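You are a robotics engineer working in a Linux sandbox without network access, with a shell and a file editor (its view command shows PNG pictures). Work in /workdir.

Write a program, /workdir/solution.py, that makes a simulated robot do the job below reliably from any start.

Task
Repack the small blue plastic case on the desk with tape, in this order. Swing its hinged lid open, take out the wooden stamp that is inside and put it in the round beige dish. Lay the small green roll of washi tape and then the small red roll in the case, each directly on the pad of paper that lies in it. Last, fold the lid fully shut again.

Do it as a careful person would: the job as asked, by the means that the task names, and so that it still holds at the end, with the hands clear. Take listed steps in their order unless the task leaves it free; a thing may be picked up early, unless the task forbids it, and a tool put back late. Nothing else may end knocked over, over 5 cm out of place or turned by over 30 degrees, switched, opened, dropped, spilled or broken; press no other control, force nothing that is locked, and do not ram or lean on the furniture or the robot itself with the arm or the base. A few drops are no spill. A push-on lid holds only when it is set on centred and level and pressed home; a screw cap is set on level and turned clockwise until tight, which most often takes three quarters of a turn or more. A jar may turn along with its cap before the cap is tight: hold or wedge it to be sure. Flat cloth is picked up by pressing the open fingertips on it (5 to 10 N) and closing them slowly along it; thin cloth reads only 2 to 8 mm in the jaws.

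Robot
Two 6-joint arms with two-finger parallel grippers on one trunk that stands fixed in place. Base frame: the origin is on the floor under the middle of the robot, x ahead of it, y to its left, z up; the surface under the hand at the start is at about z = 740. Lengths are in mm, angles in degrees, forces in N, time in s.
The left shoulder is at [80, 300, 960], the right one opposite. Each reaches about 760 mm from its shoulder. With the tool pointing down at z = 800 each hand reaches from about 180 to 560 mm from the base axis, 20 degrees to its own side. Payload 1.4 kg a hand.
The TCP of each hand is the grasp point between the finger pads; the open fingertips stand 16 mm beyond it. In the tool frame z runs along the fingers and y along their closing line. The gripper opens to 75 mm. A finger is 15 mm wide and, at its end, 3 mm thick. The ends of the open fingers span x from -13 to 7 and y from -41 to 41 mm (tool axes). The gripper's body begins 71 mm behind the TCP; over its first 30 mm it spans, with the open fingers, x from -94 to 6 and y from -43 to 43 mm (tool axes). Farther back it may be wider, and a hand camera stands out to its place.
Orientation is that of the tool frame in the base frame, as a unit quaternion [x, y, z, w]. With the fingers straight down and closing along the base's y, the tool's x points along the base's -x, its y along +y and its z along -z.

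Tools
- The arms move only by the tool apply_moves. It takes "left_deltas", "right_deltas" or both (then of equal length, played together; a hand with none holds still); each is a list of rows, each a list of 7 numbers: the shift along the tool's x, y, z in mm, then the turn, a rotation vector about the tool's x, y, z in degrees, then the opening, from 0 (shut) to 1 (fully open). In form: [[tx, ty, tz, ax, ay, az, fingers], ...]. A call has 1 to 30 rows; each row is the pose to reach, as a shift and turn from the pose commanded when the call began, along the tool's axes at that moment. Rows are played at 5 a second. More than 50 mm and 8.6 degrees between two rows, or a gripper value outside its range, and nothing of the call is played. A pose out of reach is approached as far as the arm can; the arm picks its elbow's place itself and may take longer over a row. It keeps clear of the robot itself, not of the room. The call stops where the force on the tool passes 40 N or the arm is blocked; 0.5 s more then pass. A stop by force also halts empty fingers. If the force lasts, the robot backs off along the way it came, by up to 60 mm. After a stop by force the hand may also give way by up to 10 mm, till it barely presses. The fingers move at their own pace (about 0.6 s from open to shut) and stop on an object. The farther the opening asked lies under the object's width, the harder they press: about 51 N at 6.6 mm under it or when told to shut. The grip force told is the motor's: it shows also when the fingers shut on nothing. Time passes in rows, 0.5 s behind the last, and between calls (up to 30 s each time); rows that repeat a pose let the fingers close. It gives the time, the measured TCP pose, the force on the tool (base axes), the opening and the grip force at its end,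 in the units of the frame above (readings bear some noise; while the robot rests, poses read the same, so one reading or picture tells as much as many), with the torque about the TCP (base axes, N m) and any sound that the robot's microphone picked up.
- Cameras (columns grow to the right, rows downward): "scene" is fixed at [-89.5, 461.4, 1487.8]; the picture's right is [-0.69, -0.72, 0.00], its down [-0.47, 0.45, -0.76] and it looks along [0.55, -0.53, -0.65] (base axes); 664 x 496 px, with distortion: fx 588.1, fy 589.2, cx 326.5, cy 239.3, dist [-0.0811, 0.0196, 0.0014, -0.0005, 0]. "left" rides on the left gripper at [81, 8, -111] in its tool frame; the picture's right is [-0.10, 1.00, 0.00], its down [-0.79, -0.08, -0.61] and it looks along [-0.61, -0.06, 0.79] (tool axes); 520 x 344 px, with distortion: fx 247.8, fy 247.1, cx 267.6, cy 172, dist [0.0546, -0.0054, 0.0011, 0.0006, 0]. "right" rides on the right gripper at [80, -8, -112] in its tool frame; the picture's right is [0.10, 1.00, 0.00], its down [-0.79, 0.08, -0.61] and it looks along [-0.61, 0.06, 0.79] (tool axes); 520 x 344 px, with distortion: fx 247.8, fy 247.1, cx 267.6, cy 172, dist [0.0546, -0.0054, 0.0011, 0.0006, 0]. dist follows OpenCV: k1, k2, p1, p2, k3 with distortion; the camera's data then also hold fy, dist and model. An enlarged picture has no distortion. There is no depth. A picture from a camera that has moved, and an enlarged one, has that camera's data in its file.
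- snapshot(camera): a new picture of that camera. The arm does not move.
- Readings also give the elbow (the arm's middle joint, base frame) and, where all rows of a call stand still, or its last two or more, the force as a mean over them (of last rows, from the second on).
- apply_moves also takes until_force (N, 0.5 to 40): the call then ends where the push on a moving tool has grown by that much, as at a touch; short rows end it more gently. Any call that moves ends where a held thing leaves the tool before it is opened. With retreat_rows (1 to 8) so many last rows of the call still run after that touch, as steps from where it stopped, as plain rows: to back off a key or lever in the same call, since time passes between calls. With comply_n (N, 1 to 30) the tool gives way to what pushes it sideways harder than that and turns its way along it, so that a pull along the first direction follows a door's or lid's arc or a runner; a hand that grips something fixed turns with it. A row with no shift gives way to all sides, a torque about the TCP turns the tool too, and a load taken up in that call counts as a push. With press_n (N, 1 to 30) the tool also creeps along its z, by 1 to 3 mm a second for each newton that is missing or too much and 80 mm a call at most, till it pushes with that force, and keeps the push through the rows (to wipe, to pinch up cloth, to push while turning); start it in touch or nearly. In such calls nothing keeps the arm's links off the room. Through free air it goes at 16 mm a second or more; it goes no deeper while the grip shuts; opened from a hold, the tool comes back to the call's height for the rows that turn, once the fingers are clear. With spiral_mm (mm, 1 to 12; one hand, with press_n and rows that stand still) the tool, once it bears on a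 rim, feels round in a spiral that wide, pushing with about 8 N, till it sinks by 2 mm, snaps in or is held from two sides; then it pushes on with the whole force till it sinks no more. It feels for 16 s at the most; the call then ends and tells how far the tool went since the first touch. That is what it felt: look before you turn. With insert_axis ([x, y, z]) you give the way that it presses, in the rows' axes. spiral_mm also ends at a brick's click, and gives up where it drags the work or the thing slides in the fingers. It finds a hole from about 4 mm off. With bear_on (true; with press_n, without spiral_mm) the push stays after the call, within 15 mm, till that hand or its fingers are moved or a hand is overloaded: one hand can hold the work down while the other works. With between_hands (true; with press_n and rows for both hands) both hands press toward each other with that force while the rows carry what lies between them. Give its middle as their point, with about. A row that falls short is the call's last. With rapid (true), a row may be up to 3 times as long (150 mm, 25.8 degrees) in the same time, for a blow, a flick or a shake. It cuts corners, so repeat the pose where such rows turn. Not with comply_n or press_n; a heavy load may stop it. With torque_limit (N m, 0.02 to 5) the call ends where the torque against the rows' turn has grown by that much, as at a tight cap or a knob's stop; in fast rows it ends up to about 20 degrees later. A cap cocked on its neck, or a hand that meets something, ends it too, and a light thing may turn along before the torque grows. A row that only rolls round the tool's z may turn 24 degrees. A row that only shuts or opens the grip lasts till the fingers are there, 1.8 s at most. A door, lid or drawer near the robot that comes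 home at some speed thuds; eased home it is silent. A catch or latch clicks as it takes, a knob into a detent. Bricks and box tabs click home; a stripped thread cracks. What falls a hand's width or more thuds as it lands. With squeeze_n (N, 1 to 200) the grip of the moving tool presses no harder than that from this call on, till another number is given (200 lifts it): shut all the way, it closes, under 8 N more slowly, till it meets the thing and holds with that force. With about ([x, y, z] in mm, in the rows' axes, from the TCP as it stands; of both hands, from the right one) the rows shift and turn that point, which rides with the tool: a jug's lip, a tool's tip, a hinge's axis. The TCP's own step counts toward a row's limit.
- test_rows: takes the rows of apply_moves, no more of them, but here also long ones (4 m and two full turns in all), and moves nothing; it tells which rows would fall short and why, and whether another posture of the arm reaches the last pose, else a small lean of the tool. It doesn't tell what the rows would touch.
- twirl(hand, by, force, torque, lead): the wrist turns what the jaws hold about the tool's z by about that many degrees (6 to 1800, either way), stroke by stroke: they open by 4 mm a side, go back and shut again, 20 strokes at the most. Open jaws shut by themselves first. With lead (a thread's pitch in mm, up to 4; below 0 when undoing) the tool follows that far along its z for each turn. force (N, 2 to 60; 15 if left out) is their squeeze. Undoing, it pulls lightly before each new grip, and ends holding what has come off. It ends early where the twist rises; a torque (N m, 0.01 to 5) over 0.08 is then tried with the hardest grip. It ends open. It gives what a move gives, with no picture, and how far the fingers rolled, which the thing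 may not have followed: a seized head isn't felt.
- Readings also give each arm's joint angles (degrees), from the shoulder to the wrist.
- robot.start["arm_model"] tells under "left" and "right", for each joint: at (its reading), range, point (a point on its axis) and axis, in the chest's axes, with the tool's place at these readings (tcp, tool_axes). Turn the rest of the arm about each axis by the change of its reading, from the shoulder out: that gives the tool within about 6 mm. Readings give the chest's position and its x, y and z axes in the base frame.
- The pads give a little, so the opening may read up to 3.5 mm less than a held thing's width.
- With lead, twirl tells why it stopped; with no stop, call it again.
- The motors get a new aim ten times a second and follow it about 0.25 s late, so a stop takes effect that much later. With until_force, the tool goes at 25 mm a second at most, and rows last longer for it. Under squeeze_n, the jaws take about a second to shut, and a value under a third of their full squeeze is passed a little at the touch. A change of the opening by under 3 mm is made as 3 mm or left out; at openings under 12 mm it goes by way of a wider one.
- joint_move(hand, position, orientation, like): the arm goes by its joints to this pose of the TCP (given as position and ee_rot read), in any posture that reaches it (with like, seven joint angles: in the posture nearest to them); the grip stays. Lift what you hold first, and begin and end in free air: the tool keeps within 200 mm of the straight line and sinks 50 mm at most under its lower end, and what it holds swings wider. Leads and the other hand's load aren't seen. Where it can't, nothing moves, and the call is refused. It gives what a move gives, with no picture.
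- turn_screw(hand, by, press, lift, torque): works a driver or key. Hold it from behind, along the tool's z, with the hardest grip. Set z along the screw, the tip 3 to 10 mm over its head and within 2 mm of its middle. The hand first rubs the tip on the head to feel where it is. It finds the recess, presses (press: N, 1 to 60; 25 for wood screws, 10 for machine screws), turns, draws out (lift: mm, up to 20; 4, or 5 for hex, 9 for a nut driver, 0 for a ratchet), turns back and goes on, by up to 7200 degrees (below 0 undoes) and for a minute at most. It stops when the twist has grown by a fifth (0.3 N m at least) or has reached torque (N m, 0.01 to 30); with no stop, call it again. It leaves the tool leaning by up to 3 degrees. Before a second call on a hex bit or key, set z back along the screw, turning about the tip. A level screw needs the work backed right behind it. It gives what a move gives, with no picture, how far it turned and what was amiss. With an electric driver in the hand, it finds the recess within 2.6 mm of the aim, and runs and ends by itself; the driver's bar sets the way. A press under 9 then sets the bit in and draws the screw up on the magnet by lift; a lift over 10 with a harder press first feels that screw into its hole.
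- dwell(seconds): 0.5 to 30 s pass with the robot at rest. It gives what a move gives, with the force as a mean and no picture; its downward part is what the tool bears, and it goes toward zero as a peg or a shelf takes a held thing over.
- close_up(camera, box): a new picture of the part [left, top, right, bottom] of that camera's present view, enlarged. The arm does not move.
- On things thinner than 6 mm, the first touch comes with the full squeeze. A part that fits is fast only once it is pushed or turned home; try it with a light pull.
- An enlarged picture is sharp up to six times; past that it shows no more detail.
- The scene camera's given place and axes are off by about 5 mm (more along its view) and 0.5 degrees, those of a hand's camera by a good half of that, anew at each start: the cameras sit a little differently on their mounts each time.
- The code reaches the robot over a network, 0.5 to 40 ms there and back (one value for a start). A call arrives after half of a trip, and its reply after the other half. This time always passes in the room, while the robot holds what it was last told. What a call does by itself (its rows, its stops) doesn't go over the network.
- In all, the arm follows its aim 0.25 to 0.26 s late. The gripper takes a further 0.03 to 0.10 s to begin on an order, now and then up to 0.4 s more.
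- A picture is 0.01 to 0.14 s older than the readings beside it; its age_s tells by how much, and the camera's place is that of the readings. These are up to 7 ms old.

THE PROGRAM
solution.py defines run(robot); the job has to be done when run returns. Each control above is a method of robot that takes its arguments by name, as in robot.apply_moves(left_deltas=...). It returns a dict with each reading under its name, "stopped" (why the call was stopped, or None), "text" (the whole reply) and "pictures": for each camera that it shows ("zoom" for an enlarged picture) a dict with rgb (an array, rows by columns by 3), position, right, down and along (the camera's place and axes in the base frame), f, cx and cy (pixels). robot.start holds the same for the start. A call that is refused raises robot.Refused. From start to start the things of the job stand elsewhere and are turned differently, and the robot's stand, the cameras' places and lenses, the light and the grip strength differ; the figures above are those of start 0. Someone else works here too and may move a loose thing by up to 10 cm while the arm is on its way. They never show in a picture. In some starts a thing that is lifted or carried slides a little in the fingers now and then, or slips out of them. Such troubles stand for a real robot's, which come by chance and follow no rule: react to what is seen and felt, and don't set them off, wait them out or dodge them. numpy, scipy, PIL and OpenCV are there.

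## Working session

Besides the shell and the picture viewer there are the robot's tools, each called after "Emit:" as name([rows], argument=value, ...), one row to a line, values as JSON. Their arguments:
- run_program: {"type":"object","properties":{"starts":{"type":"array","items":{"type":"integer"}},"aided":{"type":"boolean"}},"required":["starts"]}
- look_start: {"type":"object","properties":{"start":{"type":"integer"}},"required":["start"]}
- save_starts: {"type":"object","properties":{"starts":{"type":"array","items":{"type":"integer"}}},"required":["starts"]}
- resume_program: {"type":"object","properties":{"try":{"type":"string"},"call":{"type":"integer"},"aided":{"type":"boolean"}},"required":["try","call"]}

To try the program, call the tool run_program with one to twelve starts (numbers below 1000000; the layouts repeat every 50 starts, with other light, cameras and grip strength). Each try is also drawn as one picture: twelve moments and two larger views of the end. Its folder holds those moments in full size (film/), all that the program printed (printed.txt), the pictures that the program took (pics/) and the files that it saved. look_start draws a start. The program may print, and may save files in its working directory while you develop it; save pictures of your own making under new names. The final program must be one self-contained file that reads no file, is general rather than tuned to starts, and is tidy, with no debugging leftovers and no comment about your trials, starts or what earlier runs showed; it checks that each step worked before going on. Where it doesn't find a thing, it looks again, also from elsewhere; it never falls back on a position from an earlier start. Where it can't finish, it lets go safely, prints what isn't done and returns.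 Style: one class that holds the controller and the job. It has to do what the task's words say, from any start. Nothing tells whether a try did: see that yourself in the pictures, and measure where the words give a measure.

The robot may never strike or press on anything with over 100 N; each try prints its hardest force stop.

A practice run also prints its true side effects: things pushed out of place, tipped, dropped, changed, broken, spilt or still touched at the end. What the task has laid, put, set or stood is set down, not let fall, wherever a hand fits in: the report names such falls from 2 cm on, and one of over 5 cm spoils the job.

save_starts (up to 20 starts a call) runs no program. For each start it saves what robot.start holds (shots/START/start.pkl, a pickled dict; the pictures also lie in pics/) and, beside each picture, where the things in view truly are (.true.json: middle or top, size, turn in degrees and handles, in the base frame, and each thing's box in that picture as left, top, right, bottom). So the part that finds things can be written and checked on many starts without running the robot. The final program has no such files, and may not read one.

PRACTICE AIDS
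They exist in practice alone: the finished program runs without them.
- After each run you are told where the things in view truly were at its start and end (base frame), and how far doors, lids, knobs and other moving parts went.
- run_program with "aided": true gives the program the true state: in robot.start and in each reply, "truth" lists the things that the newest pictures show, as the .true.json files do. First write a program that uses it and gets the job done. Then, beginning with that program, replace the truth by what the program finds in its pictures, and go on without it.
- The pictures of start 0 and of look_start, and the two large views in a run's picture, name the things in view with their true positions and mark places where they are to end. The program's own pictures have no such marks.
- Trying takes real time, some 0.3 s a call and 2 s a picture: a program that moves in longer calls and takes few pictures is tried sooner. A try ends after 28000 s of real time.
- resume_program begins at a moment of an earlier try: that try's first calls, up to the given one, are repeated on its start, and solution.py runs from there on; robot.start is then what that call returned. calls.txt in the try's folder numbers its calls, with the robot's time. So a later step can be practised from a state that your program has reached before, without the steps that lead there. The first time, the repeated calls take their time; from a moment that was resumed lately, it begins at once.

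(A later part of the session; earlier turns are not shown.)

```bash
cd /workdir; ls; wc -l src/*.py; cat src/core.py
```

```text
pics
runs
shots
solution.py
src
start0
tools
view
  612 src/core.py
  446 src/core_old.py
   66 src/dev.py
  351 src/job.py
   46 src/s1.py
   93 src/s2.py
 1614 total
from collections import namedtuple

import cv2
import numpy as np
from scipy.ndimage import gaussian_filter, map_coordinates
from scipy.spatial.transform import Rotation

HANDS = ("left", "right")
SIDE = {"left": 1, "right": -1}
DESK = 740.0
PAD = 16.0

JOINTS = [0, 1, 3, 4, 5, 6]
STIFFNESS = np.array([80.0, 80.0, 80.0, 10.0, 10.0, 10.0])
DEAD_BAND = np.array([0.2, 0.7, 0.48, 0.33, 0.35, 0.3])
LINK_FLEX = 0.12
TIP = np.array([0.0, 0.0, 16.0])
TCP = np.zeros(3)

DEPTH, BREADTH, STAND = 152.0, 470.0, 175.0
SQUEEZE, PRESS_REACH = 8.0, 90.0
AJAR, UPRIGHT, WIDE = 2.6, 93.0, 106.0

HEEL = np.array([70.0, 0.0, 0.0])
HINGE = np.array([72.0, 0.0, 57.0])


def turn(x=0.0, y=0.0, z=0.0):
    """Rotation matrix of a rotation vector in degrees."""
    return cv2.Rodrigues(np.radians([x, y, z], dtype=float))[0]


def turn_between(start, end):
    return Rotation.from_matrix(end @ start.T).as_rotvec(degrees=True)


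def facing(yaw, pitch):
    """Tool axes with the fingers down, swung by pitch toward the heading yaw."""
    return turn(z=yaw) @ turn(y=-pitch) @ np.diag([-1.0, 1.0, -1.0])


def block(xs, ys, zs):
    return np.array([[x, y, z] for x in xs for y in ys for z in zs], float)


def prism(a, b, radius, zs, steps=5):
    """Corners of an upright prism over a rounded rectangle of half sides a and b."""
    ring = [(sx * (a - radius + radius * np.cos(t)), sy * (b - radius + radius * np.sin(t)))
            for sx in (1, -1) for sy in (1, -1) for t in np.linspace(0, np.pi / 2, steps)]
    return np.array([[x, y, z] for x, y in ring for z in zs])


BODY = prism(69.8, 79.7, 11.5, (0, 56))
LID = block((-69.5, 69.5), (-79.5, 79.5), (56, 59))
TAB = block((-78, -69.5), (-20, 20), (56, 59.5))
LABEL = block((-70.1,), (-45.8, 45.8), (15.4, 36.5))
MOUTH = block((-68, 68), (-78, 78), (56,))
ROLL = prism(24, 24, 24, (0, 15), 9)
CORE = prism(17, 17, 17, (15,), 9)
ROLLS = ("green", "red")
SHAPES = {"green": ROLL, "red": ROLL, "stamp": block((-25, 25), (-18, 18), (0, 30)),
          "dish": np.vstack([prism(38, 38, 38, (0,), 9), prism(48, 48, 48, (36,), 9)])}
HUES = {"case": (208, 22, 0.28, 1.0), "green": (122, 35, 0.22, 1.0), "red": (358, 14, 0.45, 1.0),
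        "dish": (26, 13, 0.16, 0.65), "stamp": (30, 15, 0.16, 0.75)}


def hand_outline(width):
    """Points over the hull of a hand, in the tool frame."""
    parts = [block((-94, 6), (-43, 43), (-71, -101)), block((-140, -8), (-32, 32), (-134, -200)),
             np.array([[x, y, z] for x, z in ((98, -98), (64, -124), (114, -119), (80, -145)) for y in (-30, 30)])]
    for side in (1, -1):
        parts.append(np.array([[-5, 3, 16], [6, 3, 16], [0, 32, -58], [-86, 32, -58]]) * [1, side, 1]
                     + [0, side * width / 2, 0])
    return np.vstack([(part + (part[:, None] - part) * share).reshape(-1, 3)
                      for part in parts for share in (0.125, 0.25, 0.375, 0.5)])


# A pose for a point of the tool, with the jaws' opening (mm) and the force to exert there.
Aim = namedtuple("Aim", "at axes width point force", defaults=(None, TIP, np.zeros(3)))


class Repacker:
    def __init__(self, robot):
        self.robot = robot
        self.now = start = robot.start
        self.chest = np.array(start["chest position"], float), np.array(start["chest axes"], float).T
        self.joints, self.sent, self.width, self.mount, self.seen_at = {}, {}, {}, {}, {}
        self.bias = {h: np.zeros(6) for h in HANDS}
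        self.way = {h: np.zeros(6) for h in HANDS}
        self.goal, self.load, self.rough_mount = {}, {}, {}
        self.take_reading(start)
        self.slots, spreads = {}, []
        for name, spread in (("left", [2.0] * 6 + [0.5] * 3 + [0.4] * 3), ("right", [2.0] * 6 + [0.5] * 3 + [0.4] * 3),
                             ("scene", [5] * 3 + [0.5] * 3), ("case", [0] * 6), ("dish", [0] * 4), ("green", [0] * 4),
                             ("red", [0] * 4), ("stamp", [0] * 4)):
            self.slots[name] = np.arange(len(spreads), len(spreads) + len(spread))
            spreads += spread
        self.state = np.zeros(len(spreads))
        self.cover = np.diag(np.square(spreads) + 1e-4)
        self.known = set()
        for hand in HANDS:
            self.resync(hand)
            self.width[hand] = min(75.0, start[hand + "_width"])
            self.find_mount(hand)

    # ------------------------------------------------------------------ arms

    def chain(self, hand, angles):
        """TCP position, axes and Jacobian (m and rad) at these joint angles."""
        model = self.robot.start["arm_model"][hand]
        shift, spin = self.chest
        points, axes = [], []
        for joint, angle in zip(JOINTS, angles):
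            axis, point = np.array(model["axis"][joint]), np.array(model["point"][joint])
            axis = axis / np.linalg.norm(axis)
            points.append(spin @ point + shift)
            axes.append(spin @ axis)
            step = turn(*axis * (angle - model["at"][joint]))
            shift, spin = spin @ (point - step @ point) + shift, spin @ step
        tcp, axes = spin @ np.array(model["tcp"]) + shift, np.array(axes)
        u, _, v = np.linalg.svd(np.array(model["tool_axes"]).T)
        return tcp, spin @ u @ v, np.vstack([np.cross(axes, tcp - np.array(points)).T / 1000, axes.T])

    def solve(self, hand, tcp, axes, angles):
        """Joint angles for a pose, starting from nearby ones."""
        for _ in range(25):
            at, spin, jacobian = self.chain(hand, angles)
            miss = np.r_[(tcp - at) / 1000, np.radians(turn_between(spin, axes))]
            if np.abs(miss).max() < 2e-5:
                break
            step = np.degrees(np.linalg.solve(jacobian.T @ jacobian + 1e-5 * np.eye(6), jacobian.T @ miss))
            angles = angles + step / max(1.0, np.abs(step).max() / 20)
        return angles

    def take_reading(self, reply):
        self.now = reply
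        for hand in HANDS:
            axes = Rotation.from_quat(reply[hand + "_ee_rot"]).as_matrix()
            rough = np.array(reply[hand + "_joint angles"])[JOINTS]
            self.joints[hand] = self.solve(hand, np.array(reply[hand + "_position"]), axes, rough)

    def resync(self, hand):
        """After a stop the robot aims at where the arm stands."""
        self.sent[hand] = self.joints[hand].copy()
        self.bias[hand], self.way[hand] = np.zeros(6), np.zeros(6)
        self.goal[hand], self.load[hand] = None, np.zeros(6)

    def true_joints(self, hand, state=None):
        state = self.state if state is None else state
        return self.joints[hand] + state[self.slots[hand][:6]] - LINK_FLEX * (self.sent[hand] - self.joints[hand])

    def where(self, hand, point=TIP):
        """Where a point of the tool truly is, and the tool's axes."""
        tcp, axes, _ = self.chain(hand, self.true_joints(hand))
        return tcp + axes @ point, axes

    def command(self, hand, angles, load):
        """Joint command that holds the arm at these true angles under a load (N and N m at the TCP)."""
        bend = np.degrees(self.chain(hand, angles)[2].T @ load / STIFFNESS)
        lead = self.bias[hand] + DEAD_BAND * self.way[hand]
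        return angles - self.state[self.slots[hand][:6]] + (1 + LINK_FLEX) * bend + lead

    def move(self, step=35.0, swing=6.0, rest=1, **paths):
        """Lead the named hands together through their lists of aims. False if the move was cut short."""
        paths = {h: p if isinstance(p, list) else [p] for h, p in paths.items()}
        angles = {h: self.true_joints(h) if self.goal[h] is None else self.goal[h] for h in paths}
        rows = []
        for aims in zip(*paths.values()):
            legs, count = {}, 1
            for hand, aim in zip(paths, aims):
                tcp, axes, _ = self.chain(hand, angles[hand])
                begin, twist = tcp + axes @ aim.point, turn_between(axes, aim.axes)
                load = np.r_[aim.force, np.cross(aim.axes @ aim.point / 1000, aim.force)]
                legs[hand] = aim, begin, axes, twist, self.load[hand], load
                effort = 6 * np.linalg.norm(load[:3] - self.load[hand][:3])
                count = max(count, int(np.ceil((np.linalg.norm(aim.at - begin) + effort) / step)),
                            int(np.ceil(np.linalg.norm(twist) / swing)))
            for part in np.arange(1, count + 1) / count:
                row = {}
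                for hand, (aim, begin, axes, twist, old, new) in legs.items():
                    spin = turn(*twist * part) @ axes
                    reached = self.solve(hand, begin + (aim.at - begin) * part - spin @ aim.point, spin, angles[hand])
                    self.way[hand] = np.clip(self.way[hand] + (reached - angles[hand]) / 0.3, -1, 1)
                    self.bias[hand] *= np.exp(-np.abs(reached - angles[hand]) / 3)
                    angles[hand], self.load[hand] = reached, old + (new - old) * part
                    if aim.width is not None:
                        self.width[hand] = aim.width
                    row[hand] = self.command(hand, reached, self.load[hand]), self.width[hand]
                rows.append(row)
        self.goal.update(angles)
        return self.play(rows + rows[-1:] * rest)

    def play(self, rows, **options):
        """Send rows of joint commands and openings, split so that they keep the robot's limits."""
        hands = list(rows[0])
        poses, before = [], {h: self.sent[h] for h in hands}
        for row in rows:
            count = 1
            for hand in hands:
                a, b = self.chain(hand, before[hand]), self.chain(hand, row[hand][0])
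                count = max(count, int(np.ceil(np.linalg.norm(b[0] - a[0]) / 45)),
                            int(np.ceil(np.linalg.norm(turn_between(a[1], b[1])) / 7.5)))
            for part in np.arange(1, count + 1) / count:
                poses.append({h: (before[h] + (row[h][0] - before[h]) * part, row[h][1]) for h in hands})
            before = {h: row[h][0] for h in hands}
        for first in range(0, len(poses), 30):
            batch, deltas = poses[first:first + 30], {}
            for hand in hands:
                origin, axes, _ = self.chain(hand, self.sent[hand])
                deltas[hand + "_deltas"] = lines = []
                for pose in batch:
                    tcp, spin, _ = self.chain(hand, pose[hand][0])
                    line = np.r_[axes.T @ (tcp - origin), axes.T @ turn_between(axes, spin), pose[hand][1] / 75]
                    lines.append(line.tolist())
            self.take_reading(self.robot.apply_moves(**deltas, **options))
            self.sent.update({h: batch[-1][h][0] for h in hands})
            if self.now["stopped"] or "out of reach" in self.now["text"]:
                for hand in HANDS if self.now["stopped"] else hands:
                    self.resync(hand)
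                return False
        return True

    def settle(self, *hands, within=1.8, tries=3):
        """In free air, work off what joint friction and sag leave of the way to the last aim."""
        for _ in range(tries):
            row = {}
            for hand in hands:
                if self.goal[hand] is None:
                    continue
                tcp, axes, _ = self.chain(hand, self.goal[hand])
                if np.linalg.norm(tcp + axes @ TIP - self.where(hand)[0]) < within:
                    continue
                miss = self.goal[hand] - self.true_joints(hand)
                way = np.where(np.abs(miss) > 0.08, np.sign(miss), self.way[hand])
                self.bias[hand] += np.where(way * self.way[hand] > 0.5, 0.7, 0.1) * miss
                self.way[hand] = way
                row[hand] = self.command(hand, self.goal[hand], self.load[hand]), self.width[hand]
            if not row:
                break
            self.play([row, row])

    def grip(self, hand, width, rows=1, **options):
        self.width[hand] = width
        return self.play([{hand: (self.sent[hand], width)}] * rows, **options)

    def go(self, **how):
        """A move that has to arrive."""
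        if not self.move(**how):
            raise RuntimeError(self.now["stopped"] or "a pose was out of reach")

    def leeway(self, hand, aim):
        """Degrees by which the joints keep within their ranges at an aim; below zero if it is out of reach."""
        model, tcp = self.robot.start["arm_model"][hand], aim.at - aim.axes @ aim.point
        angles = self.solve(hand, tcp, aim.axes, np.array(model["at"])[JOINTS])
        at, axes, _ = self.chain(hand, angles)
        if np.linalg.norm(at - tcp) + np.linalg.norm(turn_between(axes, aim.axes)) > 1:
            return -99.0
        low, high = np.array(model["range"])[JOINTS].T
        return min((angles - low - [0, 0, 20, 0, 0, 0]).min(), (high - angles).min())

    # ---------------------------------------------------------------- vision

    @staticmethod
    def project(camera, points):
        lens, origin, axes = camera
        local = (points - origin) @ axes
        x, y = local[:, :2].T / np.maximum(local[:, 2], 5)
        k1, k2, p1, p2 = lens.get("dist", np.zeros(5))[:4]
        r = np.minimum(x * x + y * y, 3)
        gain = 1 + k1 * r + k2 * r * r
        return np.c_[lens["f"] * (x * gain + 2 * p1 * x * y + p2 * (r + 2 * x * x)) + lens["cx"],
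                     lens.get("fy", lens["f"]) * (y * gain + p1 * (r + 2 * y * y) + 2 * p2 * x * y) + lens["cy"]]

    @staticmethod
    def nominal(picture):
        axes = Rotation.from_matrix(np.array([picture["right"], picture["down"], picture["along"]]).T).as_matrix()
        return np.array(picture["position"], float), axes

    def camera(self, name, picture, state):
        """Lens, position and axes of a camera, with the errors that the state holds."""
        errors = state[self.slots[name]]
        if name == "scene":
            origin, axes = self.nominal(picture)
            return picture, origin + errors[:3], turn(*errors[3:]) @ axes
        tcp, spin, _ = self.chain(name, self.true_joints(name, state))
        origin, axes = self.mount[name]
        return picture, tcp + spin @ (origin + errors[6:9]), spin @ turn(*errors[9:]) @ axes

    @staticmethod
    def find_edges(image, pixels, normals, reach, contrast):
        """Along each normal, the place where the image falls most steeply."""
        steps = np.arange(-reach - 2, reach + 2.1, 0.5)
        line = pixels[:, None] + normals[:, None] * steps[None, :, None]
        values = map_coordinates(image, [line[..., 1], line[..., 0]], order=1, mode="nearest")
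        fall, steps = values[:, :-4] - values[:, 4:], steps[2:-2]
        best = np.argmax(fall * np.exp(-0.5 * (steps / reach) ** 2), 1).clip(1, len(steps) - 2)
        a, b, c = (fall[np.arange(len(best)), best + i] for i in (-1, 0, 1))
        found = pixels + normals * (steps[best] + 0.25 * np.clip((a - c) / (a - 2 * b + c - 1e-9), -2, 2))[:, None]
< truncated lines 315-360 >
...at is believed of a thing, unrelated to all that was seen before."""
        slot = self.slots[name]
        self.state[slot] = value
        self.cover[slot, :] = self.cover[:, slot] = 0
        self.cover[slot, slot] = np.square(spread) + 1e-4
        self.known.add(name)

    def doubt(self, name, spread):
        slot = self.slots[name][:len(spread)]
        self.cover[slot, slot] += np.square(spread)

    def belief(self, name):
        return self.state[self.slots[name]].copy()

    def on_case(self, points, pose=None, lid=False):
        """Base coordinates of points of the case's body or lid. Pose: x, y, z, yaw, tilt, lid angle."""
        pose = self.belief("case") if pose is None else pose
        points = np.array(points, float)
        if lid:
            points = (points - HINGE) @ turn(y=pose[5]).T + HINGE
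        return ((points - HEEL) @ turn(y=pose[4]).T + HEEL) @ turn(z=pose[3]).T + pose[:3]

    def solids(self, name, state):
        """The convex parts of a thing, in base coordinates."""
        pose = state[self.slots[name]]
        if name == "case":
            return [self.on_case(LID, pose, True), self.on_case(BODY, pose), self.on_case(TAB, pose, True),
                    self.on_case(LABEL, pose)]
        return [SHAPES[name] @ turn(z=pose[3]).T + pose[:3]]

    @staticmethod
    def colours(picture):
        """Maps in which each thing's edges stand out and masks of its colour, taking the desk for white."""
        image = gaussian_filter(picture["rgb"].astype(np.float32), (0.7, 0.7, 0))
        top, low = image.max(2), image.min(2)
        pale = (top > 0.7 * np.percentile(top, 90)) & (top - low < 0.25 * top) & (top < 252)
        image /= np.median(image[pale] if pale.sum() > 200 else image.reshape(-1, 3), 0) + 1e-3
        r, g, b = np.moveaxis(image, 2, 0)
        hue, rich, value = np.moveaxis(cv2.cvtColor(image, cv2.COLOR_RGB2HSV), 2, 0)
        maps = {"light": (r + g + b) / 3, "case": b - r, "red": r - g, "green": g - (r + b) / 2, "dish": r - b,
                "stamp": r - b}
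        masks = {name: (np.abs((hue - middle + 180) % 360 - 180) < span) & (rich > least) & (rich <= most)
                 & (value > 0.22) for name, (middle, span, least, most) in HUES.items()}
        masks["bare"] = (rich < 0.14) & (value > 0.62)
        return maps, masks

    def silhouette(self, camera, solid, covers):
        """Points on the outline of a convex solid, as mixes of its corners, with their pixels and normals."""
        lens, origin, axes = camera

        def flat(points):
            local = (points - origin) @ axes
            return (lens["f"] * local[:, :2] / np.maximum(local[:, 2:], 5)).astype(np.float32)
        if ((solid - origin) @ axes[:, 2]).min() < 10:
            return np.zeros((0, len(solid))), np.zeros((0, 2)), np.zeros((0, 2))
        corners, unit = flat(solid), np.eye(len(solid))
        ring = cv2.convexHull(corners, returnPoints=False).ravel()
        mix, along, owed = [], [], 0.0
        for i, j in zip(ring, np.roll(ring, -1)):
            length = min(600.0, np.linalg.norm(corners[i] - corners[j]))
            owed += length / 4
            count = int(owed)
            owed -= count
            for part in (np.arange(count) + 0.5) / max(count, 1):
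                if length < 20 or min(part, 1 - part) * length > 3:
                    mix.append(unit[i] * (1 - part) + unit[j] * part)
                    along.append(solid[j] - solid[i])
        mix, along = np.reshape(mix, (-1, len(solid))), np.reshape(along, (-1, 3))
        pixels = self.project(camera, mix @ solid)
        tangent = self.project(camera, mix @ solid + 0.01 * along) - pixels
        normals = tangent[:, ::-1] * [1, -1] / (np.linalg.norm(tangent, axis=1)[:, None] + 1e-12)
        free = (pixels > 0).all(1) & (pixels < lens["rgb"].shape[1::-1]).all(1)
        spots = flat(mix @ solid)
        for cover, margin in covers:
            hull = cv2.convexHull(flat(cover))
            for i in np.flatnonzero(free):
                free[i] = cv2.pointPolygonTest(hull, spots[i].tolist(), True) < margin
        return mix[free], pixels[free], normals[free]

    def match(self, name, picture, maps, thing, state, reach):
        """Pair outline points of a thing with edges in the picture."""
        camera, solids = self.camera(name, picture, state), self.solids(thing, state)
        jobs, pairs = [(0, [], 1)], []
        if thing == "case":
            lid, body, tab, label = solids
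            jobs = [(0, [(body, 1), (tab, -1)], 1), (1, [(lid, -1.5), (tab, -1)], 1)]
            front = np.cross(label[1] - label[0], label[2] - label[0])
            if reach <= 6 and front @ (camera[1] - label[0]) > 30 * np.linalg.norm(front):
                jobs.append((3, [], -1))
        for part, covers, sign in jobs:
            mix, pixels, normals = self.silhouette(camera, solids[part], covers)
            if len(mix):
                found, good = self.find_edges(sign * maps[thing], pixels, normals, reach, 0.06)
                beyond = (found + 3 * normals).T[::-1]
                good &= map_coordinates(maps["light"], beyond, order=1, mode="nearest") > 0.45
                if thing != "case":
                    good &= map_coordinates(maps["case"], beyond, order=1, mode="nearest") < 0.15
                pairs.append((part, mix[good], found[good], normals[good]))
        return pairs

    def track(self, name, picture, thing, guess):
        """Fit a thing's outline to a picture, and with it the camera's and the arm's errors. Gives the points used."""
        maps, state = self.colours(picture)[0], self.state.copy()
        state[self.slots[thing]] = guess
        used = np.r_[self.slots[name], self.slots[thing]]
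        information = np.linalg.inv(self.cover[np.ix_(used, used)])

        def residual(values):
            trial = state.copy()
            trial[used] = values
            camera, solids = self.camera(name, picture, trial), self.solids(thing, trial)
            return np.concatenate([((self.project(camera, mix @ solids[part]) - found) * normals).sum(1)
                                   for part, mix, found, normals in pairs])
        for reach in (14, 10, 6, 4, 3, 2):
            pairs = self.match(name, picture, maps, thing, state, reach)
            if sum(len(pair[1]) for pair in pairs) < 8:
                return 0
            state[used], gained = self.regress(residual, state[used], self.state[used], information, reach / 4,
                                               1.5 + reach / 4, 5)
        gain = self.cover[:, used] @ information
        self.state += gain @ (state[used] - self.state[used])
        self.cover -= gain @ (self.cover[np.ix_(used, used)] - np.linalg.inv(information + gained)) @ gain.T
        self.cover = (self.cover + self.cover.T) / 2
        return sum(len(pair[1]) for pair in pairs)

    def snap(self, name):
        """A new picture. An arm's errors are the less certain the farther it has moved since its last one."""
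        picture = self.robot.snapshot(camera=name)["pictures"][name]
        if name != "scene":
            origin, axes = self.nominal(picture)
            spin = axes @ self.mount[name][1].T
            self.joints[name] = self.solve(name, origin - spin @ self.rough_mount[name], spin, self.joints[name])
            travel = np.abs(self.joints[name] - self.seen_at.get(name, self.joints[name]))
            self.doubt(name, 0.08 + 0.008 * travel + 0.002 * travel.max())
            self.seen_at[name] = self.joints[name].copy()
        return picture

    def view(self, name, picture):
        return self.camera(name, picture, self.state), self.colours(picture)[1]

    def agreement(self, name, view, state):
        """How well a thing's outline at this state covers its colour in a view: about 1 at best."""
        camera, masks = view
        height, width = masks[name].shape
        solids = self.solids(name, state)[:2]
        if ((np.vstack(solids).mean(0) - camera[1]) @ camera[2][:, 2]) < 30:
            return 0.0
        hulls = [cv2.convexHull(self.project(camera, solid).clip(-2000, 2000).astype(np.float32))[:, 0]
                 for solid in solids]
        area, corners = max(cv2.contourArea(hull) for hull in hulls) + 1, np.vstack(hulls)
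        band = int(2 + 0.12 * np.sqrt(area))
        low = np.maximum(corners.min(0) - band, 0).astype(int)
        high = np.minimum(corners.max(0) + band + 1, (width, height)).astype(int)
        if (high <= low).any():
            return 0.0
        zones, window = np.zeros((high - low)[::-1], np.uint8), np.s_[low[1]:high[1], low[0]:high[0]]
        hulls = [np.round((hull - low) * 8).astype(np.int32) for hull in hulls]
        cv2.polylines(zones, hulls, True, 1, 2 * band, shift=3)
        for hull in hulls:
            cv2.fillConvexPoly(zones, hull, 2, shift=3)
        pose = state[self.slots[name]]
        if name in ROLLS or name == "case" and pose[5] > 45:
            hollow = CORE + pose[:3] if name in ROLLS else self.on_case(MOUTH, pose)
            hollow = np.round((self.project(camera, hollow).clip(-2000, 2000) - low) * 8).astype(np.int32)
            cv2.fillConvexPoly(zones, cv2.convexHull(hollow), 3, shift=3)
        own, bare, blue, every = (np.bincount(zones[mask[window]], minlength=4)
                                  for mask in (masks[name], masks["bare"], masks["case"], np.ones((height, width), bool)))
        seen = own[2] + bare[2]
        cover = (own[2] - own[1] - 0.5 * bare[2]) / (seen + 0.5 * max(area - seen - every[3], 0) + 1)
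        return cover * min(1.0, 2.5 * (bare[1] + blue[1]) / (every[1] + 1)) if cover > 0 else cover

    def spots(self, name, view, level):
        """Where the larger patches of a thing's colour lie, were they at this height."""
        (lens, origin, axes), masks = view
        joined = cv2.morphologyEx(masks[name].astype(np.uint8), cv2.MORPH_CLOSE, np.ones((5, 5), np.uint8))
        _, _, stats, middles = cv2.connectedComponentsWithStats(joined)
        size, found = np.ptp(BODY if name == "case" else SHAPES[name], axis=0).prod() ** (2 / 3), []
        for area, (u, v) in zip(stats[1:, 4], middles[1:]):
            ray = axes @ [(u - lens["cx"]) / lens["f"], (v - lens["cy"]) / lens["f"], 1]
            depth = (level - origin[2]) / min(ray[2], -1e-3)
            spot = origin + ray * depth
            if 240 < spot[0] < 700 and abs(spot[1]) < 560 and 0.1 < area * (depth / lens["f"]) ** 2 / size < 6:
                found.append((area, spot))
        return [spot for _, spot in sorted(found, key=lambda pair: -pair[0])[:4]]

    def polish(self, name, views, pose, steps):
        """Shift and turn a pose by ever smaller steps till it agrees best with the views."""
        state = self.state.copy()

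        def worth(trial):
            state[self.slots[name]] = trial
            each = [self.agreement(name, view, state) for view in views]
            return sum(max(part, 0.2 * part) for part in each), max(each)
        best = worth(pose)
        for scale in (1, 0.5, 0.25, 0.12):
            for _ in range(6):
                moves = [sign * scale * row for row in np.diag(steps) if row.any() for sign in (1, -1)]
                gain, shift = max(((worth(pose + row), row) for row in moves), key=lambda pair: pair[0])
                if gain <= best:
                    break
                best, pose = gain, pose + shift
        return best, pose

    def search(self, name, views, postures):
        """The pose in which a thing agrees best with the views, and its agreement with the best of them."""
        guesses = [self.belief(name)] if name in self.known else []
        for posture in postures:
            state = self.state.copy()
            state[self.slots[name]] = posture
            middle = np.vstack(self.solids(name, state)[:2]).mean(0)
            for view in views:
                for spot in self.spots(name, view, middle[2]):
                    guesses.append(posture + np.pad((spot - middle)[:2], (0, len(posture) - 2)))
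        steps = {"case": [24, 24, 0, 12, 0, 0], "stamp": [10, 10, 0, 24]}.get(name, [12, 12, 0, 0])
        results = [self.polish(name, views, guess, steps) for guess in guesses]
        results = [(total - 0.05 * (index > 0), best, pose) for index, ((total, best), pose) in enumerate(results)
                   if name == "case" or abs(self.ground(name, pose) - pose[2]) < 8]
        return max(results, key=lambda result: result[0], default=(0, 0, None))[:0:-1]

    def ground(self, name, spot):
        """Height of what a thing rests on at this place."""
        if "case" in self.known and name != "dish":
            case = self.belief("case")
            if (np.abs((spot[:2] - case[:2]) @ turn(z=case[3])[:2, :2]) < [70, 80]).all():
                return DESK + PAD
        return DESK

    def postures(self, name):
        """The ways in which a thing may rest, as poses at the base's origin."""
        if name != "case":
            levels = (DESK,) if name == "dish" or not self.lid_is_up() else (DESK, DESK + PAD)
            return [np.array([0, 0, level, 0.0]) for level in levels]
        yaw, _, lid = self.belief("case")[3:]
        return [np.array([0, 0, DESK, yaw, tilt, lid]) for tilt in ((0,) if lid > 45 else (0, 90))]

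    def lid_is_up(self):
        return self.belief("case")[5] > 45

    def adopt(self, name, pose):
        spread = {"case": [25, 25, 0.3, 10, 1.5 if pose[-2] > 45 else 0, 4 if pose[-1] > 45 else 1],
                  "stamp": [25, 25, 1, 20]}.get(name, [25, 25, 0.3, 0])
        self.assume(name, pose, spread)

    def see(self, camera, name):
        """Measure a thing in a new picture, wherever it shows in it. False if it doesn't show well."""
        picture = self.snap(camera)
        pose, score = self.search(name, [self.view(camera, picture)], self.postures(name))
        if score < 0.3:
            return False
        before = self.state.copy(), self.cover.copy(), set(self.known)
        slack = 12 + 10 * np.sqrt(self.cover[self.slots[camera][3], self.slots[camera][3]])
        if name not in self.known or np.linalg.norm((pose - self.belief(name))[:3]) > slack \
                or name == "case" and abs(pose[4] - self.belief(name)[4]) > 45:
            self.adopt(name, pose)
        self.doubt(name, [1.0, 1.0, 0, 0.5])
        count = self.track(camera, picture, name, pose)
        score = self.agreement(name, self.view(camera, picture), self.state)
        if count >= (50 if name == "case" else 14) and score > 0.4:
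            return True
        self.state, self.cover, self.known = before
        return False

    def spy(self, name):
        """Find a thing roughly with all the cameras as they stand."""
        views = [self.view(camera, self.snap(camera)) for camera in ("scene", *HANDS)]
        pose, score = self.search(name, views, self.postures(name))
        if score > 0.35:
            self.adopt(name, pose)
        return score > 0.35
```

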